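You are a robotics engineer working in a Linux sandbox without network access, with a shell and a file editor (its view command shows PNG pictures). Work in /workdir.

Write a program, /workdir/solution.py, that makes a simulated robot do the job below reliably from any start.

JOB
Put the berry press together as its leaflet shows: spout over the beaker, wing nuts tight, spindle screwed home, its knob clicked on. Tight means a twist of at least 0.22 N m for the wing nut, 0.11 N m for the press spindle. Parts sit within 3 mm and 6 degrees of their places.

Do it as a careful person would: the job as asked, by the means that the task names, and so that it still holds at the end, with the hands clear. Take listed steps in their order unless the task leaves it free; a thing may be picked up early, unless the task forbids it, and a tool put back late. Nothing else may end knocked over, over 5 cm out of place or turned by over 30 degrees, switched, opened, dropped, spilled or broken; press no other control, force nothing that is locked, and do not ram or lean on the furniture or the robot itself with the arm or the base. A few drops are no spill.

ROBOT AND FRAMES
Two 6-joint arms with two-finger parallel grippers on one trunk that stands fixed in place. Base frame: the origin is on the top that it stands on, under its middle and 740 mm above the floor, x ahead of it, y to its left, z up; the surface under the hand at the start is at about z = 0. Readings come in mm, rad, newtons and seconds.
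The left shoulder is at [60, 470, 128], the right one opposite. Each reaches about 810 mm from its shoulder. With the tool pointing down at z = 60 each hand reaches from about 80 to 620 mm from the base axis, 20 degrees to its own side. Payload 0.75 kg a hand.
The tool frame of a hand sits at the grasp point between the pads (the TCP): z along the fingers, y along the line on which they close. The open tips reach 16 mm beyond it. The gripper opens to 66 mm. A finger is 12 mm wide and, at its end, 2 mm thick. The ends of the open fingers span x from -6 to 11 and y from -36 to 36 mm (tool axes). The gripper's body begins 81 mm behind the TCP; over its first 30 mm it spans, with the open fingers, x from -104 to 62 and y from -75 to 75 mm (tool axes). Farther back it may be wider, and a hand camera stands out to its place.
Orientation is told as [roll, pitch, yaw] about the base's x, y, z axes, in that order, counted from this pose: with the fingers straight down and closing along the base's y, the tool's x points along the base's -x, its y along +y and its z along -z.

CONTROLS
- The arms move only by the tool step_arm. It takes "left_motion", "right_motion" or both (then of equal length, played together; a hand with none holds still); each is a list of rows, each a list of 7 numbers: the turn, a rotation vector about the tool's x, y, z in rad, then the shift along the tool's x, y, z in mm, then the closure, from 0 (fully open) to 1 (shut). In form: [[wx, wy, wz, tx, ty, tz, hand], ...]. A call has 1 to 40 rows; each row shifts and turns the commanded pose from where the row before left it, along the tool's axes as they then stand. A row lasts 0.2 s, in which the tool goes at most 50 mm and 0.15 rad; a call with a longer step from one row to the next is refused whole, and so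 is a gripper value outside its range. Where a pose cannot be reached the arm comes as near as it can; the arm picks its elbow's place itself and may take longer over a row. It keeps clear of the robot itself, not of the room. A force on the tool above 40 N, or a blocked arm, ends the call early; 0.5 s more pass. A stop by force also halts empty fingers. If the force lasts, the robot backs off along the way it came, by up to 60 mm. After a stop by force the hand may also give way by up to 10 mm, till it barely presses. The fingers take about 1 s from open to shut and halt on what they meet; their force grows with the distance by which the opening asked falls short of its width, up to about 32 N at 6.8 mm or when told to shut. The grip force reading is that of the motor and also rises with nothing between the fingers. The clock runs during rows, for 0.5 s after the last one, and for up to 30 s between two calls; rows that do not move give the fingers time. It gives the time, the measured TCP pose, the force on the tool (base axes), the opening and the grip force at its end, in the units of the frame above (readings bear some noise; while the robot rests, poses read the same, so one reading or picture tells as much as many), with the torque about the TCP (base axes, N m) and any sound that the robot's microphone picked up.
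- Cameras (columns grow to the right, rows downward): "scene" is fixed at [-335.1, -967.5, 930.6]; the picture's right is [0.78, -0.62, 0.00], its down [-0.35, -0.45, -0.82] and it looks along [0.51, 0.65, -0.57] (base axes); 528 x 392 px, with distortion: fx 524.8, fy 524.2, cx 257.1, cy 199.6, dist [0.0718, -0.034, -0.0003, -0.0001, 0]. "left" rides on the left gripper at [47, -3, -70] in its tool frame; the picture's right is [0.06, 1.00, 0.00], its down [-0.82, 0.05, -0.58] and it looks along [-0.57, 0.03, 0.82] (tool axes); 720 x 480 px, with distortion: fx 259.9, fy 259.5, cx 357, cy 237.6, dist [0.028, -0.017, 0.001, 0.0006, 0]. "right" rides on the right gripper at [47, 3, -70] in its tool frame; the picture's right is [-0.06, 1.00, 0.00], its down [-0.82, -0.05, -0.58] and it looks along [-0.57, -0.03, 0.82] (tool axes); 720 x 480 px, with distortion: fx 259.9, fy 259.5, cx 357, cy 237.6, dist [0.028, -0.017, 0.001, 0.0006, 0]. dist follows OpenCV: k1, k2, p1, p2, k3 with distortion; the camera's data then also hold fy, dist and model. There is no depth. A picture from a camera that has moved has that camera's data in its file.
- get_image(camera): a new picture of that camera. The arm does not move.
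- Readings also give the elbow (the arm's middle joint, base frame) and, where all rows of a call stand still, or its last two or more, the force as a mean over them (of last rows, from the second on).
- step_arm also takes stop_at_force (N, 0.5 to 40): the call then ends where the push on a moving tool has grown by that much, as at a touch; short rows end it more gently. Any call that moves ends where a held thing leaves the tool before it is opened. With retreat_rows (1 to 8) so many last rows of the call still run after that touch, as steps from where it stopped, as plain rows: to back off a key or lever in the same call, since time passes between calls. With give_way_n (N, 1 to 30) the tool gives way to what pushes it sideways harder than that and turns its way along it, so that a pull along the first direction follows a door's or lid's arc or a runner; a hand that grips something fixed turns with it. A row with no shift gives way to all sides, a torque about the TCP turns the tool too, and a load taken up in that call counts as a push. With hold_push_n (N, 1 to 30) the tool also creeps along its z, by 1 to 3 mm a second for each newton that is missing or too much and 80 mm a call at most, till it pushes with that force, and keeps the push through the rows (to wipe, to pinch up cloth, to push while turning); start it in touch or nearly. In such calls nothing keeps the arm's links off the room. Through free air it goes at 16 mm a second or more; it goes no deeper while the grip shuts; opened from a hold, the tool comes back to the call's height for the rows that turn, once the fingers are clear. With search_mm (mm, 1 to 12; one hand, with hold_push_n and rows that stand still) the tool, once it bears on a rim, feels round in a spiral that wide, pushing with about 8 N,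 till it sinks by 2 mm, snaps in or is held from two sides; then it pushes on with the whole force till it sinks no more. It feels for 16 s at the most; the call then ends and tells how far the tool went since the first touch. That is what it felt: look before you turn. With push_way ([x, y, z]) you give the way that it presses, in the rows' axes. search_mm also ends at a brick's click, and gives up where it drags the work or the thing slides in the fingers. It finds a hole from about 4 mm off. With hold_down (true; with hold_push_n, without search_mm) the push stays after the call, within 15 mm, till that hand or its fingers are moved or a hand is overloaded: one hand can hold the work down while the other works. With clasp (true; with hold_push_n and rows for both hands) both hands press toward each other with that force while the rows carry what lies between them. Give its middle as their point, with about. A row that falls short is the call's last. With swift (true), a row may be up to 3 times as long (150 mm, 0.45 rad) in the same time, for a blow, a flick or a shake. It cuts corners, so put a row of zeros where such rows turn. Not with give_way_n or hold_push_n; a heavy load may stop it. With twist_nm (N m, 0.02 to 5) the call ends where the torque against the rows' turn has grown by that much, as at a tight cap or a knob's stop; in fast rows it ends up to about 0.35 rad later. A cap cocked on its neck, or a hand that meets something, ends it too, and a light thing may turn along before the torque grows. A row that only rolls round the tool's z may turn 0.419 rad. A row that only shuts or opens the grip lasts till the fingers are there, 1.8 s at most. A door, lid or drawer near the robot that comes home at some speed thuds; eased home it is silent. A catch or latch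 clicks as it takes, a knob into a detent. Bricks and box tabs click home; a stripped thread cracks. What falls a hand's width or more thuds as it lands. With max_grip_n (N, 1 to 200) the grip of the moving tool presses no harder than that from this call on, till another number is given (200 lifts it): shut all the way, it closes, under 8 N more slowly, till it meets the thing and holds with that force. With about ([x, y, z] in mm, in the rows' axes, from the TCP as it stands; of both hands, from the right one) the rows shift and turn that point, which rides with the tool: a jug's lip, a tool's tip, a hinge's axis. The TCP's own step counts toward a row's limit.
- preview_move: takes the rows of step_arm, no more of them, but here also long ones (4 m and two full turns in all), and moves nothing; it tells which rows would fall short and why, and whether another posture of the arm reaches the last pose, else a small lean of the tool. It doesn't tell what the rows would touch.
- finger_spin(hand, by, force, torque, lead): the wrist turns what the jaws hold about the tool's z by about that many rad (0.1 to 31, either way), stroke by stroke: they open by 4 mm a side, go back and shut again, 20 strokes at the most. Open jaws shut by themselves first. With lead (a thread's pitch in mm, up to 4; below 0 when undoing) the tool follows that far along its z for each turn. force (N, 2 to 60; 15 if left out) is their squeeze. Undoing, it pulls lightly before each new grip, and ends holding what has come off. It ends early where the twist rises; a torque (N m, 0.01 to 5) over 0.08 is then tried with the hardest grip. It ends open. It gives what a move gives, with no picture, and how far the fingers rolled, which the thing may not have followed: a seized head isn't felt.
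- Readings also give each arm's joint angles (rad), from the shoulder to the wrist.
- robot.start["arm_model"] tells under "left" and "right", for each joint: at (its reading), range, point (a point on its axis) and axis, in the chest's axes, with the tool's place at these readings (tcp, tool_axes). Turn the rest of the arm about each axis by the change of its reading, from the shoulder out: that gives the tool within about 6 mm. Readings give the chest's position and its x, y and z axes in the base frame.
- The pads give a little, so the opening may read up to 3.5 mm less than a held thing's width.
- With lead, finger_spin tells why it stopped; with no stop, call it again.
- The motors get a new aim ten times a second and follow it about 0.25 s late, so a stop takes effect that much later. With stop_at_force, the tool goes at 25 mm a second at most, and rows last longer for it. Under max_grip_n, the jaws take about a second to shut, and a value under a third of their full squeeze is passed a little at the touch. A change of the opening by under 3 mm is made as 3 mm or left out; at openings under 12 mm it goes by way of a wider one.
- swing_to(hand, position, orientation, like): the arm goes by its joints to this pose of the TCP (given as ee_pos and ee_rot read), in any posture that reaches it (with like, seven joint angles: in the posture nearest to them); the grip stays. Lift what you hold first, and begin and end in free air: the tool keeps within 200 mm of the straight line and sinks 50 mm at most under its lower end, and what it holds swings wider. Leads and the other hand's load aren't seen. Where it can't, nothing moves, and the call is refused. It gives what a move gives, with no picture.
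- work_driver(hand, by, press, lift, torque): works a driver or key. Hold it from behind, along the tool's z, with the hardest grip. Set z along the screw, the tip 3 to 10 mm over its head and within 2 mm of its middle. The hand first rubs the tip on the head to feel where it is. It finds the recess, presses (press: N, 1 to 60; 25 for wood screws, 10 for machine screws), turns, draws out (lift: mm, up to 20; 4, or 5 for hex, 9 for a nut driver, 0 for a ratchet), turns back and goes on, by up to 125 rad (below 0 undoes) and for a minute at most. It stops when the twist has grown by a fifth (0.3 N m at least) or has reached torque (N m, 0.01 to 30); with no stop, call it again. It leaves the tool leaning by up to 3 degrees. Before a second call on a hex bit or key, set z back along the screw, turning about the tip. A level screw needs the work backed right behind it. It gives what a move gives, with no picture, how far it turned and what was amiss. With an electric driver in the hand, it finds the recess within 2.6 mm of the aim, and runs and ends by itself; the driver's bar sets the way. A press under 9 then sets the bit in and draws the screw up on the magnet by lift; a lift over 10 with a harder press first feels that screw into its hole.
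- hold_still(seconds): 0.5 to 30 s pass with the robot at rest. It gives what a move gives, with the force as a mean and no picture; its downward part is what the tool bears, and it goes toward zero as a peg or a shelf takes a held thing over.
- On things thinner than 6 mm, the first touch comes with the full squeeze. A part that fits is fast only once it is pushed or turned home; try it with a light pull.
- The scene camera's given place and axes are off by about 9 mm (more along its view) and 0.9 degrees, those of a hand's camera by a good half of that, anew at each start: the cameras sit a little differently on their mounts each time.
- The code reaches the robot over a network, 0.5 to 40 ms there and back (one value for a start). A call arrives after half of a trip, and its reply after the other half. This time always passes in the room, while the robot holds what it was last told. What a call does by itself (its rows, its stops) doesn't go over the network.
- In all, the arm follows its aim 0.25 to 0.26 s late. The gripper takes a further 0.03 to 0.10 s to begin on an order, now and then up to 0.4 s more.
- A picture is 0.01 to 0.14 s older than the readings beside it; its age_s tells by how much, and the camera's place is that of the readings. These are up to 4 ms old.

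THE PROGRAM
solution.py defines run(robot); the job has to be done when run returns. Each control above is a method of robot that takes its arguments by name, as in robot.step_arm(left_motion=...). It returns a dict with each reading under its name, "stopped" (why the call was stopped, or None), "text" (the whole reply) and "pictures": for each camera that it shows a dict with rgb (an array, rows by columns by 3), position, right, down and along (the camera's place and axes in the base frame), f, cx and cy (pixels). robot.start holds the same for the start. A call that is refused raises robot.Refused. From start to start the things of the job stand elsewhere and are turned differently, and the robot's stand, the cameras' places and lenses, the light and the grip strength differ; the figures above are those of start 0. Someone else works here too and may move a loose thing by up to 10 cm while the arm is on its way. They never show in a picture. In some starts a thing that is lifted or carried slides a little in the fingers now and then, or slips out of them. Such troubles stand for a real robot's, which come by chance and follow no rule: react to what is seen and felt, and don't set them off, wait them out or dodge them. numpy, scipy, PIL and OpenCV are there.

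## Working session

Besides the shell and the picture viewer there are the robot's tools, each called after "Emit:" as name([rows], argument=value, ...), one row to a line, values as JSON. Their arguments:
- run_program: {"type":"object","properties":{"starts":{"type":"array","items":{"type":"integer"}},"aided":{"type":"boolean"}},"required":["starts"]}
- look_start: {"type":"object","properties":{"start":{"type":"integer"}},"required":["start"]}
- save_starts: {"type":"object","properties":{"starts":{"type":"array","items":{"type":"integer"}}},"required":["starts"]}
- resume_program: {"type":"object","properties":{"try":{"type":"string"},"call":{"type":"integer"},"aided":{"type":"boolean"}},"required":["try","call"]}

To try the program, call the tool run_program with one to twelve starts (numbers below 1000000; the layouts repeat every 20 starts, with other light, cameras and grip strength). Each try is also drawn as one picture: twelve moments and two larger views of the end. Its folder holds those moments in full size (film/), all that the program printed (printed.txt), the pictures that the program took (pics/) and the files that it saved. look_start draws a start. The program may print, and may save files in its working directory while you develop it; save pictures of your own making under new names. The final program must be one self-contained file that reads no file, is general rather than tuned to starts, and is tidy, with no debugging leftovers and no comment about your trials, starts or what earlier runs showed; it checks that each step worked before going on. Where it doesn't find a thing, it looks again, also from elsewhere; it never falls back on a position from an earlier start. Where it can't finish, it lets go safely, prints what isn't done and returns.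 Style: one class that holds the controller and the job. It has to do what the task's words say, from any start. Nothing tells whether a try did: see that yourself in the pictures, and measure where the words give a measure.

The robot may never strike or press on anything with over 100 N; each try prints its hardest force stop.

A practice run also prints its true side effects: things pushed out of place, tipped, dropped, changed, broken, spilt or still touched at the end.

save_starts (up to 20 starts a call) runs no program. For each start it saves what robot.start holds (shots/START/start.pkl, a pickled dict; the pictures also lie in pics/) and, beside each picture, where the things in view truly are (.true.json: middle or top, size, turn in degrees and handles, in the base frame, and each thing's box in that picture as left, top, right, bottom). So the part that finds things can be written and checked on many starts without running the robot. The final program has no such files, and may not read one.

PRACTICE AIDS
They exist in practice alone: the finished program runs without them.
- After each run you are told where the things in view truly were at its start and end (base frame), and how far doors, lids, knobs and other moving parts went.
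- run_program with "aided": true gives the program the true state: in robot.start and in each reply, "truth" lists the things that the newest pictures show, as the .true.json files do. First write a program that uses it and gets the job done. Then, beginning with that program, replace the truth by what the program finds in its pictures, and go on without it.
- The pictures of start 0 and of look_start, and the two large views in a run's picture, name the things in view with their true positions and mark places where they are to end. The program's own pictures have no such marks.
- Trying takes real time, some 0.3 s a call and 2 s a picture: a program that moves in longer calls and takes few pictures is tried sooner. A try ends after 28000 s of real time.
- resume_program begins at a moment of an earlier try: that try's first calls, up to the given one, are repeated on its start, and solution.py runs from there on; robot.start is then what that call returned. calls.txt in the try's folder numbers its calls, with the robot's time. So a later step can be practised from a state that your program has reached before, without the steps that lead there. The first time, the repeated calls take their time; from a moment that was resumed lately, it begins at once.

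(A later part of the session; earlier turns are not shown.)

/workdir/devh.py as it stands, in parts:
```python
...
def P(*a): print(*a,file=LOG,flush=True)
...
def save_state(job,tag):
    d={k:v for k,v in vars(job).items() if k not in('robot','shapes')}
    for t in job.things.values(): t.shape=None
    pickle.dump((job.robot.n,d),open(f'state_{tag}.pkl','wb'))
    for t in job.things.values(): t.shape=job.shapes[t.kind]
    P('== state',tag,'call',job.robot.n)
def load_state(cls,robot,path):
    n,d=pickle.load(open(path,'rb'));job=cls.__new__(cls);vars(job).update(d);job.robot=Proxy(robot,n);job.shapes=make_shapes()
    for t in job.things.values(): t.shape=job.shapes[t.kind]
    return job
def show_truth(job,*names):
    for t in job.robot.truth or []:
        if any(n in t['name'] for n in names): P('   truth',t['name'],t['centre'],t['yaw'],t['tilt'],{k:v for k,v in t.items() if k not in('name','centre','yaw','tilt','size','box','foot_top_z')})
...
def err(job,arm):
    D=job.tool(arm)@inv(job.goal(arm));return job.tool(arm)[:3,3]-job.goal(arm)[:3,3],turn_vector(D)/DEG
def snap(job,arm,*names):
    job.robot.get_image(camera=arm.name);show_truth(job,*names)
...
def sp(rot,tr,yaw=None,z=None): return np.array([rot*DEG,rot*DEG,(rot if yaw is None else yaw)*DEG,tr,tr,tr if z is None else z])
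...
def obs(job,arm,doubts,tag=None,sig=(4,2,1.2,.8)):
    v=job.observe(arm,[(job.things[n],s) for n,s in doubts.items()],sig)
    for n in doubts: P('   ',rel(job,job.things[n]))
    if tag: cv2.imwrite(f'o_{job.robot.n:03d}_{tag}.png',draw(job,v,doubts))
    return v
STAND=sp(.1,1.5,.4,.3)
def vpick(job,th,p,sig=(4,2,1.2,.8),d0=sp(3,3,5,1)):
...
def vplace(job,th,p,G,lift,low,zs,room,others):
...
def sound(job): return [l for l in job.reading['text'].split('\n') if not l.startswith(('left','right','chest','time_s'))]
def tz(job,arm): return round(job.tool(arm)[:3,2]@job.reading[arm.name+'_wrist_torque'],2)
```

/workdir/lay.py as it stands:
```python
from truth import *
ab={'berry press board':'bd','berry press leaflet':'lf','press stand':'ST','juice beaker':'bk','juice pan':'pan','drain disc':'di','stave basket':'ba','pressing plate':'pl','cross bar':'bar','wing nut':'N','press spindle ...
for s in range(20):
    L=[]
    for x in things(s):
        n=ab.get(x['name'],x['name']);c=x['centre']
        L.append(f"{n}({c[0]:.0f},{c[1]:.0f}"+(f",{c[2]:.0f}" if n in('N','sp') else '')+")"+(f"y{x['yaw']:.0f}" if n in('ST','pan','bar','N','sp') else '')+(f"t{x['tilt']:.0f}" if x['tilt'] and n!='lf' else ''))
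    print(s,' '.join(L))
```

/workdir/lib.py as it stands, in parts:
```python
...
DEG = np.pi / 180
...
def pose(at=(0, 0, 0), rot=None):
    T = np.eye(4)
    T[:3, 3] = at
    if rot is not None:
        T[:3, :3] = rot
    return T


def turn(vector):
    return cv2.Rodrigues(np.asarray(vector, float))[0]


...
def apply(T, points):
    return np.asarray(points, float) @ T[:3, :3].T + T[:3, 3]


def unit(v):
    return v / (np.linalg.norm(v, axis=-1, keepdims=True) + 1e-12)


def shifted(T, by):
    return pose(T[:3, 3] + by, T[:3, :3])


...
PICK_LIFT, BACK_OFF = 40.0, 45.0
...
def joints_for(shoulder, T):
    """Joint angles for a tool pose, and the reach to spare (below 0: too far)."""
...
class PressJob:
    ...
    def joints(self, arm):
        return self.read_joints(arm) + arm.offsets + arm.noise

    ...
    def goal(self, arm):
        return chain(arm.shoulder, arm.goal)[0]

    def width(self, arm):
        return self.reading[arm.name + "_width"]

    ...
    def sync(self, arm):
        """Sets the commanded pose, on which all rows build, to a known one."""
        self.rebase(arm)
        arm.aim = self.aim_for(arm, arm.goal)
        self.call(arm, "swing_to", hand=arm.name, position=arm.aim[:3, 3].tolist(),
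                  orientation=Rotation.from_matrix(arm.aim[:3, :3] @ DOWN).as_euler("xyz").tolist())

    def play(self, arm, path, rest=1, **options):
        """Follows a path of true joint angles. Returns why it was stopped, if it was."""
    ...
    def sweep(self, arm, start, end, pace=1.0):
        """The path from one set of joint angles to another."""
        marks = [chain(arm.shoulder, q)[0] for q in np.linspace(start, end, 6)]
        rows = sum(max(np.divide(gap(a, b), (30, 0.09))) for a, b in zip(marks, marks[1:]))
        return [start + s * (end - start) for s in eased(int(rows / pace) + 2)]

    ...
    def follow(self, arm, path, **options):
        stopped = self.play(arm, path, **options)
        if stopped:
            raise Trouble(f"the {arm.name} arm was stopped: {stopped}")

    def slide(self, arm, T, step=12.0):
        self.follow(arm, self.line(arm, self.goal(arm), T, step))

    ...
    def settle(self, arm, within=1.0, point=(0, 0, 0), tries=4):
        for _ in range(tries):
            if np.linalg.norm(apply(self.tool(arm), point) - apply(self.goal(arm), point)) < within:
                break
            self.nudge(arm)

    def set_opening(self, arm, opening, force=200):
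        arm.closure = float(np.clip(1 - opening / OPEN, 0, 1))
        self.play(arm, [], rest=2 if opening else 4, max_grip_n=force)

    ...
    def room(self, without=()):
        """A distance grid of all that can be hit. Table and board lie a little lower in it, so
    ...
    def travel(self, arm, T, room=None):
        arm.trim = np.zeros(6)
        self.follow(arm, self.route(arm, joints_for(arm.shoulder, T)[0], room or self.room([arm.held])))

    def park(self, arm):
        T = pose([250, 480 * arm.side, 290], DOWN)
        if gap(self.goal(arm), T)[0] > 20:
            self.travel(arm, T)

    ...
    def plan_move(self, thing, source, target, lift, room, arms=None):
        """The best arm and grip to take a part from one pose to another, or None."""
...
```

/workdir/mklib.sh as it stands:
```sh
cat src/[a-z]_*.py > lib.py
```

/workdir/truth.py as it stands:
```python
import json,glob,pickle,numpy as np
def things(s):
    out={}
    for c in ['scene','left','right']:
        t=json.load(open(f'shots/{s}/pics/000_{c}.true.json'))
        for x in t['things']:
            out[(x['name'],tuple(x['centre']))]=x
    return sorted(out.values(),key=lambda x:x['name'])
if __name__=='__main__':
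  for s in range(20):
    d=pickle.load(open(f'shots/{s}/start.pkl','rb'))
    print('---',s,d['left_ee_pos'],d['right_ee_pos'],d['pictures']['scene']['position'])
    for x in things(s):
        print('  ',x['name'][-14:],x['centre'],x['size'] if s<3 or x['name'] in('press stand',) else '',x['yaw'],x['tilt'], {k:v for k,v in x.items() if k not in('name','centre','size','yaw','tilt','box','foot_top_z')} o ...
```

```bash
cd /workdir && python3 lay.py | head -80; ls runs; cat runs/013_start0/log.txt | head -60
```

```text
0 bd(347,-73) lf(614,246) bar(325,-308)y-90 di(256,135) bk(240,273) pan(407,122)y-90 sp(349,249,21)y-83t80 ST(342,-73)y-90 pl(479,-420) bl(441,239) kn(232,-306) ba(422,-258) N(505,-19,11)y-161t72 N(205,-89,17)y126t90
1 bd(332,-14) lf(610,280) bar(319,-250)y-88 di(209,161) bk(259,326) pan(385,183)y-88 sp(415,301,58)y-88 ST(327,-14)y-88 pl(454,-325) bl(415,301) kn(238,-346) ba(414,-196) N(200,-145,17)y97t90 N(204,-239,17)y118t90
2 lf(607,225) bar(322,-381)y-88t5 di(194,101) bk(172,334)t16 pan(381,171)y-88 sp(327,328,19)y107t71 ST(235,-65)y2t1 pl(454,-312) bl(412,289) kn(198,-357) ba(409,-208) N(272,-242,17)y84t90 N(274,-321,17)y84t90
3 bd(280,26) lf(559,336) bar(257,-209)y-90 di(148,197) bk(208,386)t22 pan(341,221)y-90 sp(302,333,21)y157t80 ST(275,26)y-90 pl(440,-309)t13 bl(376,338) kn(159,-266) ba(354,-159) N(139,-69,17)y104t90 N(184,-210,17)y8t90
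4 lf(615,274) bar(318,-255)y-90 di(181,327)t12 bk(298,338)t24 pan(400,175)y-90 sp(377,280,21)y61t80 ST(335,-20)y-90 pl(409,-379)t15 bl(435,292) kn(185,-366)t17 ba(473,-213) N(183,-257,9)y60t90 N(259,-315,17)y4t90
5 bd(340,80) lf(610,380) bar(318,-155)y-90 di(214,337) bk(229,444)t17 pan(393,283)y-84 sp(353,379,21)y131t80 ST(335,80)y-90 pl(412,-251) bl(435,392) kn(178,-260)t14 ba(448,-106) N(179,174,11)y125 N(230,-186,17)y-167t90
6 bd(327,61) lf(595,412) bar(344,-236)y-82 di(244,222) bk(235,398) pan(384,256)y-89 sp(185,221,19)y117t98 ST(322,60)y-89 pl(434,-235) bl(417,374) kn(205,-259) ba(440,-119) N(193,-169,17)y-105t90 N(252,-194,17)y-159t90
7 bd(288,22) lf(562,357) bar(261,-213)y-91 di(149,193) bk(300,353) pan(353,215)y-91 sp(390,332,58)y-91 ST(283,22)y-91 pl(414,-285) bl(390,332) kn(182,-276) ba(359,-165) N(145,-68,17)y-171t90 N(411,14,17)y-92t90
8 bd(331,35) lf(608,368) bar(337,-324)y98t5 di(235,226) bk(294,396)t20 pan(388,231)y-89 sp(379,368,20)y84t75 ST(326,35)y-89 pl(302,-138) bl(421,349) kn(196,-275) ba(410,-148) N(393,-277,17)y-94t90 N(210,-180,17)y-54t90
9 bd(316,-1) lf(615,267) bar(276,-234)y-94 di(187,201) bk(280,328) pan(391,189)y-94 sp(188,301,19)y172t71 ST(308,-6)y84 pl(453,-342)t12 bl(435,303) kn(363,-351) ba(393,-218) N(219,-242,17)y0t90 N(470,-117,9)y96t132
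10 bd(342,-88) lf(619,269) bar(308,-414)y-86 di(256,101) bk(248,246) pan(400,107)y-90 sp(202,174,21)y-155t80 ST(337,-88)y-90 pl(413,-398) bl(435,224) kn(191,-388)t19 ba(419,-273) N(197,-151,17)y98t90 N(202,-313,17)y93t90
11 bd(333,141) lf(610,430) bar(306,-94)y-91 di(214,314) bk(265,419) pan(398,334)y-91 sp(372,466,21)y117t78 ST(328,141)y-91 pl(432,-205) bl(435,451) kn(197,-200) ba(404,-46) N(168,174,11)y89 N(468,39,17)y80t90
12 bd(333,80) lf(618,370) bar(318,-156)y-88 di(243,267) bk(235,364) pan(387,276)y-88 sp(324,420,21)y140t80 ST(328,79)y-88 pl(493,101)t14 bl(419,394) kn(180,-182)t15 ba(413,-103) N(252,-103,17)y-145t90 N(205,1,17)y84t90
13 bd(329,34) bar(303,-290)y113 di(185,215) bk(260,378) pan(389,229)y-90 sp(395,489,13)y141t80 ST(262,37)y87 pl(423,-255) bl(424,345) kn(197,-291) ba(465,-144) N(468,42,17)y-86t90 N(340,-113,17)y-117t90
14 lf(620,222) bar(291,-346)y-91 di(215,80) bk(182,183)t19 pan(403,109)y-91 sp(389,257,19)y87t71 ST(335,-85)y-91 pl(466,-420) bl(440,225) kn(222,-425) ba(399,-276) N(359,-384,17)y25t90 N(200,-331,17)y147t90
15 bd(340,80) lf(615,373) bar(298,-165)y-89 di(248,249) bk(198,410) pan(400,275)y-90 sp(357,393,21)y43t80 ST(335,80)y-90 pl(506,-264)t11 bl(435,392) kn(181,-128)t15 ba(415,-105) N(180,120,11)y-144t117 N(206,-225,17)y177t90
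16 bd(339,77) lf(611,367) bar(309,-212)y-73 di(501,35)t11 bk(176,168)t22 pan(341,273)y105 sp(476,159,21)y81t78 ST(334,77)y-88 pl(494,-236) bl(424,392) kn(182,-94)t14 ba(436,-103) N(225,-159,17)y15t90 N(200,-235,17)y-83t90
17 bd(333,27) lf(605,312) bar(308,-208)y-91 di(208,195) bk(179,309)t25 pan(396,221)y-91 sp(472,321,24)y83t89 ST(328,27)y-91 pl(434,-333)t15 bl(432,338) kn(199,-317) ba(406,-159) N(184,-215,17)y-171t90 N(255,-241,17)y-112t90
18 bd(280,-35) lf(560,280) bar(270,-345)y-88 di(136,148) bk(173,299) pan(332,163)y-88 sp(298,277,21)y-104t80 ST(275,-35)y-88 pl(427,-335) bl(362,281) kn(246,-192) ba(363,-216) N(324,-300,17)y65t90 N(152,-149,17)y-76t90
19 bd(281,-23) lf(564,269) bar(149,-252)y145 di(137,163) bk(205,303) pan(336,173)y-89 sp(430,13,15)y-168t90 ST(276,-24)y-89 pl(404,-324) bl(368,291) kn(194,-380)t19 ba(361,-206) N(143,-110,17)y111t90 N(315,-295,17)y63t90
002_start1
003_start0
004_start0
005_start0
005_start10
006_start0
007_start0
008_start0
009_start0
010_start0
011_start0
012_start0
013_start0
   truth wing nut [505.0, -18.0, 11.0] -165.0 78 {}
   truth wing nut [213.0, -83.0, 16.0] 128.0 119 {}
left 1.7583549689365965 32.82611331965147 50.30500051235599
    spindle [-279.38   -8.63    6.1 ] tilt 79.3 yaw 78.2 sc 0.67 ev 134
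   truth press spindle [371.0, 249.0, 22.0] -9.0 80 {}
   truth spindle knob [232.0, -306.0, 21.0] -122.0 0 {}
   truth spindle block [441.0, 240.0, 24.0] -90.0 0 {}
[373.32 248.99  22.16]
    spindle [-278.98   -7.89    6.75] tilt 79.3 yaw 78.7 sc 0.60 ev 152
at [0.86 0.63 2.04] [-0.03 -0.31 -0.09]
shut 28.6 32.1 [ 1.94 -0.48  2.47] [ 0.03 -0.64 -0.04]
    spindle [-277.85   -8.41   46.99] tilt 79.6 yaw 78.0 sc 0.58 ev 160
   truth press spindle [371.0, 248.0, 60.0] -9.0 80 {}
   truth spindle knob [232.0, -306.0, 21.0] -122.0 0 {}
   truth spindle block [441.0, 240.0, 24.0] -90.0 0 {}
    spindle [  1.29  -1.15 192.64] tilt 1.0 yaw -74.1 sc 0.52 ev 161
    stand [0. 0. 0.] tilt 0.0 yaw -0.0 sc 0.56 ev 92
    bar [ -1.3    0.19 164.93] tilt 0.7 yaw -0.3 sc 0.74 ev 189
   truth press spindle [371.0, -75.0, 246.0] -149.0 1 {}
   truth spindle knob [232.0, -306.0, 21.0] -122.0 0 {}
   truth spindle block [441.0, 240.0, 24.0] -90.0 0 {}
    spindle [  2.43   1.36 188.23] tilt 0.2 yaw -74.1 sc 0.52 ev 160
    stand [0. 0. 0.] tilt 0.0 yaw -0.0 sc 0.54 ev 89
    bar [ -1.42   0.1  165.  ] tilt 0.7 yaw -0.4 sc 0.73 ev 190
   truth press spindle [373.0, -76.0, 241.0] -148.0 1 {}
   truth spindle knob [232.0, -306.0, 21.0] -122.0 0 {}
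   truth spindle block [441.0, 240.0, 24.0] -90.0 0 {}
e [-0.36  2.02  2.76]
    spindle [ -0.35   0.91 187.97] tilt 0.3 yaw -74.3 sc 0.52 ev 161
    stand [0. 0. 0.] tilt 0.0 yaw -0.0 sc 0.55 ev 86
    bar [ -1.37   0.07 165.03] tilt 0.7 yaw -0.4 sc 0.73 ev 187
   truth press spindle [373.0, -73.0, 241.0] -149.0 1 {}
   truth spindle knob [232.0, -306.0, 21.0] -122.0 0 {}
   truth spindle block [441.0, 240.0, 24.0] -90.0 0 {}
e [ 0.15 -0.6   3.03]
z 180 [-1.1   1.18 -0.46] [ 0.17  0.05 -0.18] [7.6, -10.5, 3.7] []
    spindle [ -1.6    0.24 175.72] tilt 0.8 yaw -74.1 sc 0.52 ev 155
    stand [0. 0. 0.] tilt 0.0 yaw -0.0 sc 0.49 ev 92
    bar [ -1.41  -0.01 165.09] tilt 0.7 yaw -0.5 sc 0.73 ev 202
   truth press spindle [373.0, -72.0, 229.0] -149.0 1 {}
   truth spindle knob [232.0, -306.0, 21.0] -122.0 0 {}
   truth spindle block [441.0, 240.0, 24.0] -90.0 0 {}
z 170 [-0.08  1.69  1.12] [-0.02 -0.18  0.29] [8.0, -9.3, 1.9] []
    spindle [ -1.56  -0.09 167.79] tilt 0.8 yaw -74.0 sc 0.54 ev 151
    stand [0. 0. 0.] tilt 0.0 yaw -0.0 sc 0.47 ev 95
    bar [ -1.11   0.13 165.35] tilt 0.7 yaw -0.4 sc 0.73 ev 208
   truth press spindle [373.0, -72.0, 221.0] -148.0 1 {}
   truth spindle knob [232.0, -306.0, 21.0] -122.0 0 {}
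   truth spindle block [441.0, 240.0, 24.0] -90.0 0 {}
z 165 [-0.65  1.97  5.2 ] [-0.65 -0.21  0.13] [6.9, -7.4, 2.5] []
    spindle [ -2.01  -0.2  167.81] tilt 0.2 yaw -74.0 sc 0.54 ev 154
    stand [0. 0. 0.] tilt 0.0 yaw -0.0 sc 0.49 ev 92
    bar [ -1.18  -0.13 165.46] tilt 0.7 yaw -0.4 sc 0.73 ev 209
   truth press spindle [372.0, -72.0, 221.0] -148.0 0 {}
   truth spindle knob [232.0, -306.0, 21.0] -122.0 0 {}
   truth spindle block [441.0, 240.0, 24.0] -90.0 0 {}
z 162 [-1.63  1.08  8.87] [-0.89 -0.24  0.2 ] [5.9, -6.3, 4.2] []
    spindle [ -1.19   0.06 168.08] tilt 0.4 yaw -73.9 sc 0.53 ev 154
    stand [0. 0. 0.] tilt 0.0 yaw -0.0 sc 0.48 ev 91
    bar [ -0.91   0.1  165.59] tilt 0.7 yaw -0.3 sc 0.72 ev 211
```

View /workdir/start0/pics/000_scene.png

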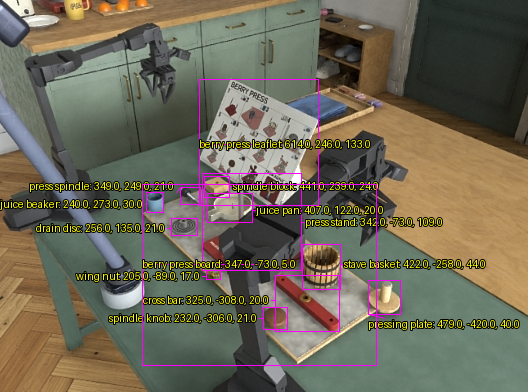

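```bash
cd /workdir && sed -n 60,110p runs/013_start0/log.txt | cut -c1-200; grep -v get_image runs/013_start0/replies.txt | cut -c1-260 | sed -n 1,40p
```

```text
    bar [ -0.91   0.1  165.59] tilt 0.7 yaw -0.3 sc 0.72 ev 211
   truth press spindle [372.0, -72.0, 221.0] -148.0 0 {}
   truth spindle knob [232.0, -306.0, 21.0] -122.0 0 {}
   truth spindle block [441.0, 240.0, 24.0] -90.0 0 {}
    spindle [ -1.36   0.06 168.28] tilt 0.3 yaw -73.9 sc 0.57 ev 159
    stand [0. 0. 0.] tilt 0.0 yaw -0.0 sc 0.56 ev 145
    bar [ -0.84   0.11 165.68] tilt 0.7 yaw -0.4 sc 0.72 ev 211
   truth press spindle [372.0, -72.0, 221.0] -148.0 0 {}
   truth spindle knob [232.0, -306.0, 21.0] -122.0 0 {}
   truth spindle block [441.0, 240.0, 24.0] -90.0 0 {}
    spindle [  0.32   1.08 166.32] tilt 2.0 yaw -73.8 sc 0.30 ev 128
    stand [0. 0. 0.] tilt 0.0 yaw -0.0 sc 0.64 ev 313
    bar [ -0.68   0.39 165.14] tilt 0.8 yaw -0.3 sc 0.55 ev 266
    spindle [  1.07   1.45 166.66] tilt 2.1 yaw -73.8 sc 0.23 ev 140
    stand [0. 0. 0.] tilt 0.0 yaw -0.0 sc 0.59 ev 289
    bar [ -0.74   0.32 164.84] tilt 0.8 yaw -0.3 sc 0.53 ev 234
== state spgrip call 358
k 0 None w 0.0 0.0 roll 133 -0.02 [-0.2, 1.0, -1.1] [ 87.25 -51.91  42.39] [  5.03  -0.57 -23.28]
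    spindle [  1.07   1.45 166.66] tilt 2.1 yaw -73.8 sc 0.00 ev 0
    stand [0. 0. 0.] tilt 0.0 yaw -0.0 sc 0.57 ev 163
    bar [ -1.03   0.48 165.11] tilt 0.8 yaw -0.3 sc 0.71 ev 86
   truth cross bar [372.0, -72.0, 185.0] -90.0 0 {}
   truth press spindle [372.0, -72.0, 221.0] -148.0 0 {}
k 1 None w 0.0 0.0 roll 133 -0.01 [1.6, 2.2, -0.9] [ 88.48 -52.74  42.03] [  5.06  -0.61 -23.05]
    spindle [  1.07   1.45 166.66] tilt 2.1 yaw -73.8 sc 0.00 ev 0
    stand [0. 0. 0.] tilt 0.0 yaw -0.0 sc 0.56 ev 163
    bar [ -1.3    0.59 165.26] tilt 0.8 yaw -0.4 sc 0.68 ev 85
   truth cross bar [372.0, -72.0, 185.0] -90.0 0 {}
   truth press spindle [372.0, -72.0, 221.0] -148.0 0 {}
k 2 None w 0.0 0.0 roll 133 -0.03 [0.8, -0.6, -1.1] [ 87.93 -53.52  45.68] [  5.25  -0.77 -23.39]
    spindle [  1.07   1.45 166.66] tilt 2.1 yaw -73.8 sc 0.00 ev 0
    stand [0. 0. 0.] tilt 0.0 yaw -0.0 sc 0.58 ev 163
    bar [ -1.35   0.65 165.36] tilt 0.8 yaw -0.4 sc 0.69 ev 82
   truth cross bar [372.0, -72.0, 185.0] -90.0 0 {}
   truth press spindle [372.0, -72.0, 221.0] -148.0 0 {}
k 3 None w 1.0 1.0 roll 133 -0.0 [0.5, 1.6, -0.6] [ 87.5  -53.99  45.55] [  5.11  -0.75 -23.19]
    spindle [  1.07   1.45 166.66] tilt 2.1 yaw -73.8 sc 0.00 ev 0
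    stand [0. 0. 0.] tilt 0.0 yaw -0.0 sc 0.59 ev 161
    bar [ -1.4    0.7  165.48] tilt 0.8 yaw -0.4 sc 0.71 ev 83
   truth cross bar [372.0, -72.0, 185.0] -90.0 0 {}
   truth press spindle [372.0, -72.0, 221.0] -148.0 0 {}
k 4 None w 0.0 0.0 roll 133 -0.01 [9.6, 7.3, 5.4] [ 87.69 -53.39  42.86] [  5.14  -0.63 -23.54]
    spindle [  1.07   1.45 166.66] tilt 2.1 yaw -73.8 sc 0.00 ev 0
    stand [0. 0. 0.] tilt 0.0 yaw 0.0 sc 0.57 ev 161
    bar [ -1.44   0.74 165.55] tilt 0.8 yaw -0.4 sc 0.69 ev 84
   truth cross bar [372.0, -72.0, 185.0] -90.0 0 {}
   truth press spindle [372.0, -72.0, 221.0] -148.0 0 {}
k 5 None w 0.6 0.6 roll 133 0.02 [4.4, 2.8, 1.9] [ 86.84 -52.61  45.12] [  5.3   -0.88 -23.03]
    spindle [  1.07   1.45 166.66] tilt 2.1 yaw -73.8 sc 0.00 ev 0
    stand [0. 0. 0.] tilt 0.0 yaw 0.0 sc 0.58 ev 159
    bar [ -1.43   0.74 165.64] tilt 0.8 yaw -0.4 sc 0.70 ev 82
316 step_arm {'right_motion': 2, 'max_grip_n': 200} 725.5 [380.1, -168.8, 210.9] [-0.157, -0.154, 1.309] F [0.6, -0.1, 0.5] T [0.0, 0.01, -0.03] w 49.4 0.0 []
317 step_arm {'right_motion': 5} 727.0 [366.9, -163.3, 235.8] [-0.126, -0.147, 1.311] F [0.3, 1.3, -3.3] T [0.14, -0.07, 0.0] w 49.4 0.0 []
318 step_arm {'right_motion': 15} 732.4 [479.4, -148.7, 312.1] [-0.239, -0.15, 1.443] F [-2.7, -2.3, -1.1] T [0.11, -0.04, 0.04] w 49.4 0.0 []
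319 step_arm {'left_motion': 26} 739.5 [375.4, 298.0, 65.8] [0.293, -0.503, -2.15] F [0.9, 0.9, 2.8] T [0.0, 0.1, -0.08] w 17.9 0.1 []
320 step_arm {'left_motion': 2, 'max_grip_n': 200} 740.9 [375.1, 298.0, 65.6] [0.293, -0.503, -2.15] F [1.3, 0.2, 1.9] T [0.05, 0.09, -0.1] w 44.0 0.1 []
322 step_arm {'left_motion': 7} 743.0 [372.4, 278.1, 34.1] [0.283, -0.492, -1.983] F [1.7, -0.2, 1.4] T [0.02, 0.1, -0.1] w 44.0 0.1 []
323 step_arm {'left_motion': 2} 743.9 [372.3, 279.4, 35.4] [0.283, -0.498, -1.981] F [0.0, -0.2, -3.4] T [0.03, -0.07, 0.12] w 44.0 0.0 []
324 step_arm {'left_motion': 2} 744.9 [372.6, 278.8, 37.8] [0.286, -0.492, -1.983] F [-0.3, 0.7, -4.3] T [-0.05, 0.0, 0.06] w 44.0 0.0 []
325 step_arm {'left_motion': 2} 745.8 [373.8, 278.5, 38.1] [0.295, -0.49, -1.993] F [-4.2, 1.4, 1.6] T [0.01, 0.09, -0.12] w 44.0 0.0 []
327 step_arm {'left_motion': 4} 747.3 [375.3, 274.7, 34.0] [0.297, -0.492, -1.983] F [-3.0, 1.0, 1.3] T [-0.05, 0.1, -0.06] w 44.0 0.0 []
328 step_arm {'left_motion': 4, 'max_grip_n': 30} 749.0 [375.8, 274.3, 33.9] [0.298, -0.489, -1.983] F [-2.3, 1.7, 0.6] T [0.03, -0.09, 0.12] w 28.6 32.1 []
329 step_arm {'left_motion': 7} 751.0 [374.3, 274.1, 72.0] [0.292, -0.487, -1.979] F [0.1, -1.2, -5.1] T [-0.02, -0.08, 0.08] w 28.6 32.2 []
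331 step_arm {'left_motion': 40} 759.8 [371.9, -65.7, 311.2] [-0.031, 0.864, 1.518] F [-7.9, 9.5, -5.5] T [0.03, -0.05, 0.02] w 28.6 32.1 []
332 step_arm {'left_motion': 5} 761.4 [371.3, -66.7, 274.1] [-0.016, 0.868, 1.536] F [7.9, -10.5, 3.2] T [0.14, 0.06, -0.07] w 28.6 31.9 []
334 step_arm {'left_motion': 4} 763.1 [373.9, -66.9, 269.5] [-0.012, 0.879, 1.541] F [5.9, -6.9, 1.6] T [0.11, 0.01, -0.05] w 28.6 32.1 []
336 step_arm {'left_motion': 2} 764.3 [373.7, -64.5, 269.3] [-0.002, 0.878, 1.548] F [7.8, -10.1, 2.7] T [0.04, -0.07, 0.06] w 28.6 32.4 []
338 step_arm {'left_motion': 8} 766.8 [373.2, -63.8, 257.2] [0.0, 0.874, 1.55] F [7.6, -10.5, 3.7] T [0.14, 0.01, -0.07] w 28.6 32.0 []
340 step_arm {'left_motion': 7} 769.0 [373.5, -63.1, 249.1] [-0.012, 0.881, 1.546] F [8.0, -9.3, 1.9] T [0.15, -0.01, -0.06] w 28.6 32.5 []
342 step_arm {'left_motion': 5} 771.0 [372.0, -62.8, 249.1] [-0.037, 0.89, 1.525] F [6.9, -7.4, 2.5] T [0.07, 0.14, -0.08] w 28.6 32.1 []
344 step_arm {'left_motion': 4} 772.7 [372.3, -63.2, 249.0] [-0.036, 0.904, 1.529] F [5.9, -6.3, 4.2] T [0.21, 0.12, -0.12] w 28.6 31.5 []
346 step_arm {'left_motion': 2, 'max_grip_n': 200} 774.1 [372.5, -63.0, 246.1] [-0.04, 0.903, 1.524] F [5.8, -6.5, 1.6] T [0.08, 0.04, -0.06] w 41.6 0.0 []
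348 step_arm {'left_motion': 8} 776.7 [371.0, -29.2, 270.1] [-0.03, 0.893, 1.531] F [5.4, -5.7, 1.3] T [-0.05, -0.09, 0.08] w 41.6 0.1 []
349 step_arm {'left_motion': 24} 783.5 [247.4, 478.4, 288.4] [-0.005, 0.016, -0.026] F [4.1, 0.5, 2.8] T [-0.06, -0.11, -0.02] w 41.6 0.1 []
350 step_arm {'right_motion': 24} 785.9 [479.4, -142.7, 303.8] [-0.234, -0.139, 1.457] F [1.2, 0.4, -1.7] T [0.07, -0.08, 0.0] w 49.4 0.1 []
351 step_arm {'right_motion': 2, 'max_grip_n': 200} 787.0 [479.3, -142.7, 304.0] [-0.234, -0.139, 1.457] F [2.1, 2.3, 1.1] T [0.04, 0.02, 0.06] w 41.4 0.1 []
353 step_arm {'right_motion': 9} 789.7 [474.1, -143.7, 282.5] [-0.25, -0.143, 1.468] F [5.9, 5.0, 3.8] T [-0.13, 0.09, -0.01] w 41.4 0.0 []
354 step_arm {'right_motion': 2} 790.7 [463.4, -124.7, 289.1] [-0.276, -0.164, 1.543] F [9.5, 8.2, 5.7] T [-0.14, 0.09, -0.08] w 41.4 0.1 []
355 step_arm {'right_motion': 2} 791.6 [461.3, -122.6, 289.1] [-0.267, -0.173, 1.546] F [2.3, 2.1, -0.5] T [-0.05, -0.04, -0.04] w 41.4 0.1 []
356 step_arm {'right_motion': 2} 792.6 [461.2, -122.5, 289.4] [-0.269, -0.173, 1.546] F [1.8, 2.7, 0.6] T [-0.02, -0.07, -0.03] w 41.4 0.0 []
357 step_arm {'right_motion': 2} 793.5 [461.1, -122.5, 289.6] [-0.269, -0.175, 1.546] F [1.9, 1.9, 0.4] T [-0.03, -0.01, -0.03] w 41.4 0.0 []
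359 step_arm {'right_motion': 4, 'max_grip_n': 10} 797.5 [460.6, -121.5, 290.4] [-0.269, -0.181, 1.546] F [4.3, 4.5, 1.9] T [0.06, 0.01, 0.03] w 0.0 0.1 []
360 step_arm {'right_motion': 19, 'twist_nm': 0.15} 801.9 [459.0, -122.0, 290.4] [0.296, -0.134, -0.595] F [-0.2, 1.0, -1.1] T [0.0, 0.03, 0.03] w 0.0 0.1 []
361 step_arm {'right_motion': 2, 'max_grip_n': 200} 803.4 [459.2, -121.4, 292.9] [0.304, -0.134, -0.597] F [5.1, 5.8, 4.0] T [0.0, 0.11, 0.02] w 41.8 0.1 []
363 step_arm {'right_motion': 21} 808.4 [460.0, -124.2, 298.2] [-0.275, -0.192, 1.541] F [-2.8, -1.4, -2.6] T [-0.08, 0.01, -0.02] w 41.8 0.0 []
364 step_arm {'right_motion': 4, 'max_grip_n': 10} 812.1 [460.9, -124.0, 295.9] [-0.276, -0.188, 1.548] F [4.3, 2.4, 3.1] T [-0.06, 0.14, 0.0] w 0.0 0.2 []
365 step_arm {'right_motion': 19, 'twist_nm': 0.15} 816.5 [461.1, -123.4, 290.9] [0.298, -0.134, -0.593] F [1.6, 2.2, -0.9] T [0.07, -0.13, 0.0] w 0.0 0.0 []
366 step_arm {'right_motion': 2, 'max_grip_n': 200} 818.0 [461.0, -124.0, 291.6] [0.298, -0.133, -0.604] F [5.9, 5.0, 3.4] T [-0.06, 0.12, 0.03] w 41.8 0.1 []
368 step_arm {'right_motion': 21} 823.0 [460.3, -124.6, 298.8] [-0.279, -0.192, 1.548] F [1.5, 1.2, 1.5] T [-0.08, 0.17, 0.01] w 41.8 0.0 []
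369 step_arm {'right_motion': 4, 'max_grip_n': 10} 826.8 [460.8, -124.2, 297.7] [-0.279, -0.192, 1.548] F [0.0, -0.5, 0.0] T [0.04, -0.09, -0.03] w 0.0 0.1 []
370 step_arm {'right_motion': 19, 'twist_nm': 0.15} 831.1 [460.7, -124.3, 293.6] [0.3, -0.134, -0.6] F [0.8, -0.6, -1.1] T [0.13, -0.1, 0.04] w 0.0 0.1 []
```

```bash
cd /workdir && cat mont.py; ls runs/004_start0/pics | head -50; ls runs/006_start0/pics | wc -l; ls shots; python3 - <<'E'
import cv2,numpy as np
ims=[cv2.resize(cv2.imread(f'shots/{s}/pics/000_{c}.png'),(480,320),interpolation=cv2.INTER_AREA) for s in (2,4,5,8,13,16) for c in('left','right')]
cv2.imwrite('v/m.png',np.vstack([np.hstack(ims[i:i+4]) for i in range(0,12,4)]))
E
```

```text
import cv2,sys,numpy as np
def mont(files,out,cols=2,rot=True,scale=1.0):
    L=[]
    for f in files:
        i=cv2.imread(f) if isinstance(f,str) else f
        if rot and i.shape[1]==720: i=i[::-1,::-1].copy()
        if scale!=1: i=cv2.resize(i,None,fx=scale,fy=scale,interpolation=cv2.INTER_AREA if scale<1 else cv2.INTER_CUBIC)
        if isinstance(f,str): cv2.putText(i,f.split('/')[-1][:-4],(3,14),0,.5,(0,255,255),1)
        L.append(i)
    h=max(i.shape[0] for i in L); w=max(i.shape[1] for i in L)
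    L=[cv2.copyMakeBorder(i,0,h-i.shape[0],0,w-i.shape[1],0) for i in L]
    while len(L)%cols: L.append(np.zeros_like(L[0]))
    cv2.imwrite(out,np.vstack([np.hstack(L[r:r+cols]) for r in range(0,len(L),cols)]))
if __name__=='__main__':
    mont(sys.argv[4:],sys.argv[1],int(sys.argv[2]),True,float(sys.argv[3]))
000_left.json
000_left.png
000_right.json
000_right.png
000_scene.json
000_scene.png
002_right.json
002_right.png
005_right.json
005_right.png
007_right.json
007_right.png
010_right.json
010_right.png
012_right.json
012_right.png
015_right.json
015_right.png
017_right.json
017_right.png
020_right.json
020_right.png
022_right.json
022_right.png
025_right.json
025_right.png
027_right.json
027_right.png
030_right.json
030_right.png
032_right.json
032_right.png
035_right.json
035_right.png
037_right.json
037_right.png
040_right.json
040_right.png
043_right.json
043_right.png
045_right.json
045_right.png
048_right.json
048_right.png
050_right.json
050_right.png
053_right.json
053_right.png
055_right.json
055_right.png
146
0
1
10
11
12
13
14
15
16
17
18
19
2
3
4
5
6
7
8
9
```

View /workdir/v/m.png

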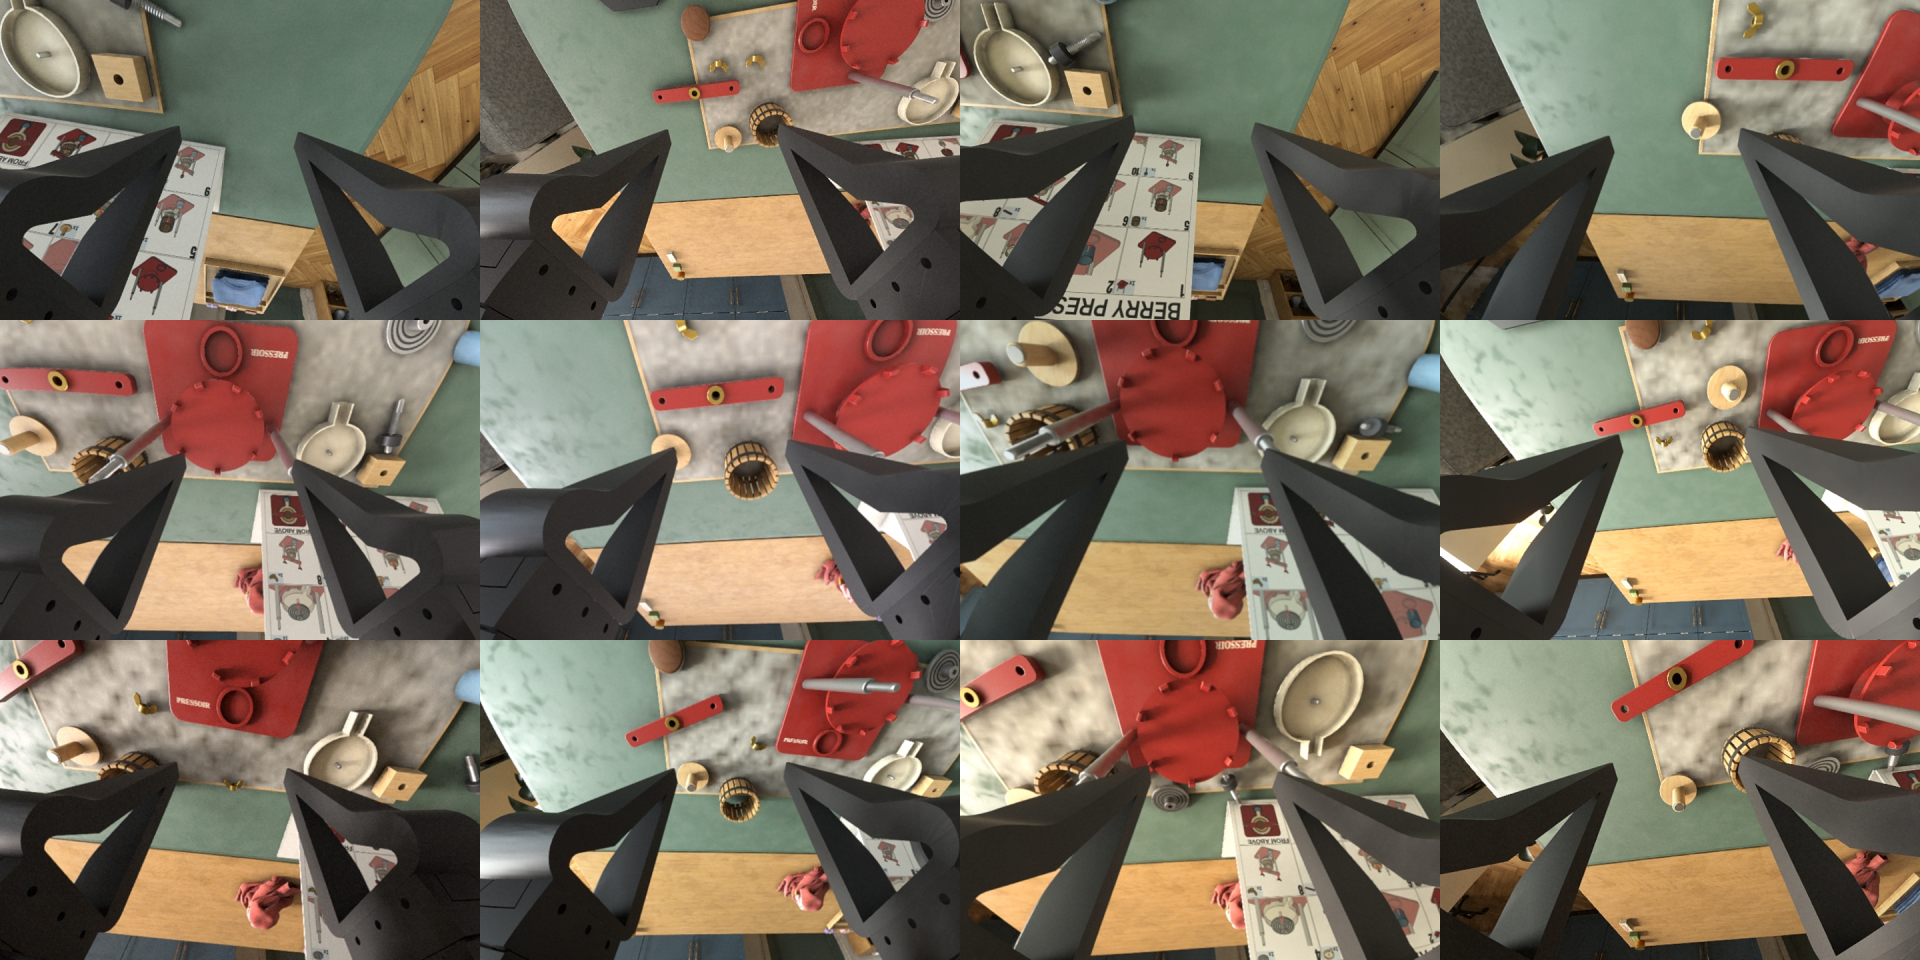

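```bash
cd /workdir && cat > exp7.py <<'E'
def run(robot):
    job=load_state(PressJob,robot,'/workdir/runs/007_start0/state_bar.pkl');st=job.things['stand'];job.reading=robot.start
    for n,t in job.things.items(): t.base=st if n in('beaker','pan','disc','basket','plate','bar') else None
    for a in job.arms: a.mount_error=np.zeros(6);job.sync(a)
    arm=job.arms[1];obs(job,arm,dict(stand=STAND,bar=sp(.2,1),basket=sp(.2,1),pan=sp(.2,1)),'stand')
    th=job.things['spindle'];R=turn(-21*DEG*Z)@turn(-X*80*DEG);th.pose=pose(np.array([372,249,21])-45*R[:,2],R)
    G=st.pose@pose([0,0,168]);room=job.room([th]);p=job.plan_move(th,th.pose,G,32,room)
    vpick(job,th,p,(10,7,4,2,1.2,.8),sp(3,6,15,1));O=dict(stand=STAND,bar=sp(.1,.4))
    vplace(job,th,p,G,32,191,(175,166),room,O);arm=p.arm
    D=lambda:dict(spindle=sp(.3,.3,.1,2),**O)
    job.set_opening(arm,42);arm.held=None;th.base=st;obs(job,arm,D(),'rel');show_truth(job,'spindle')
    T=job.goal(arm);job.slide(arm,shifted(T,-BACK_OFF*T[:3,2]),8);job.park(arm);arm=job.arms[1]
    LEAN=14*DEG
    def grip_pose(a):
        c=apply(th.pose,66.8*Z);out=unit((c-arm.shoulder)*[1,1,0]);z=-Z*np.cos(LEAN)+out*np.sin(LEAN);y=np.cross(Z,out)
        return pose(c-8*z,np.c_[np.cross(y,z),y,z]@turn(a*Z))
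    job.travel(arm,shifted(grip_pose(-1),30*Z),job.room());job.set_opening(arm,42);obs(job,arm,D(),'above');job.slide(arm,grip_pose(-1),5);job.settle(arm);obs(job,arm,D(),'at')
    save_state(job,'spgrip')
    for k in range(24):
        job.set_opening(arm,0,10);w=job.width(arm)
        if w<20: break
        q0=arm.goal.copy();q1=joints_for(arm.shoulder,shifted(grip_pose(1.1),-1.0*Z))[0]
        s=job.play(arm,[q0+(q1-q0)*s for s in np.linspace(0,1,19)[1:]],twist_nm=.15)
        P('k',k,s,'w',w,job.width(arm),'roll %.0f'%((job.joints(arm)[5]-q0[5])/DEG),tz(job,arm),job.reading['right_ft_force'],*err(job,arm))
        job.set_opening(arm,42)
        if s: break
        obs(job,arm,D(),'turned');show_truth(job,'press spindle','bar','stand')
        job.follow(arm,job.sweep(arm,arm.goal,joints_for(arm.shoulder,grip_pose(-1))[0],2))
    obs(job,arm,D(),'turned');show_truth(job,'press spindle','bar')
    job.follow(arm,job.sweep(arm,arm.goal,joints_for(arm.shoulder,grip_pose(-.2))[0],2));job.settle(arm)
    save_state(job,'spstop');job.set_opening(arm,0,30)
    for k in range(16):
        q=arm.goal.copy();q[5]+=.025;s=job.play(arm,[q],rest=2)
        P('tw',k,s,'q6 %.1f'%(job.joints(arm)[5]/DEG),(arm.goal-job.joints(arm))/DEG,tz(job,arm),job.reading['right_ft_force'],sound(job));snap(job,arm,'press spindle')
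E
sh mklib.sh; cat lib.py devh.py exp7.py > solution.py
```

```text
(no output)
```

Emit:
resume_program(try="007_start0", call=157, aided=true)

```text
start 0: the program ran to its end; ended at 554 s after 135 calls; force stops 0; side effects: berry press spindle is still touched; picture: runs/014_start0/film.png
truly, at the start (base frame, mm): press stand middle [342.0, -73.0, 109.0], turned -90.0 degrees; juice beaker middle [240.0, 273.0, 30.0], turned 68.0 degrees; juice pan middle [407.0, 122.0, 20.0], turned -90.0 degrees; drain disc middle [256.0, 135.0, 21.0], turned -25.0 degrees; stave basket middle [422.0, -258.0, 44.0], turned -90.0 degrees; pressing plate middle [479.0, -420.0, 40.0], turned 85.0 degrees; cross bar middle [325.0, -308.0, 20.0], turned -90.0 degrees; wing nut middle [505.0, -19.0, 11.0], turned -161.0 degrees; wing nut middle [205.0, -89.0, 17.0], turned 126.0 degrees; press spindle middle [349.0, 249.0, 21.0], turned -83.0 degrees; spindle knob middle [232.0, -306.0, 21.0], turned -122.0 degrees; spindle block middle [441.0, 239.0, 24.0], turned -90.0 degrees; berry press leaflet middle [614.0, 246.0, 133.0], turned -88.0 degrees; berry press board middle [347.0, -73.0, 5.0], turned -90.0 degrees
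truly, at the end (base frame, mm): press stand middle [342.0, -73.0, 109.0], turned -90.0 degrees; juice beaker middle [275.0, -73.0, 45.0], turned 99.0 degrees; juice pan middle [357.0, -71.0, 82.0], turned -90.0 degrees; stave basket middle [371.0, -71.0, 110.0], turned -2.0 degrees; pressing plate middle [371.0, -72.0, 130.0], turned 129.0 degrees; cross bar middle [372.0, -72.0, 185.0], turned -90.0 degrees; wing nut middle [505.0, -18.0, 10.0], turned -165.0 degrees; wing nut middle [205.0, -89.0, 17.0], turned 126.0 degrees; press spindle middle [373.0, -72.0, 209.0], turned -152.0 degrees; spindle knob middle [232.0, -306.0, 21.0], turned -122.0 degrees; berry press board middle [347.0, -73.0, 5.0], turned -90.0 degrees; spindle block middle [441.0, 239.0, 24.0], turned -90.0 degrees; berry press leaflet middle [614.0, 246.0, 133.0], turned -88.0 degrees
```

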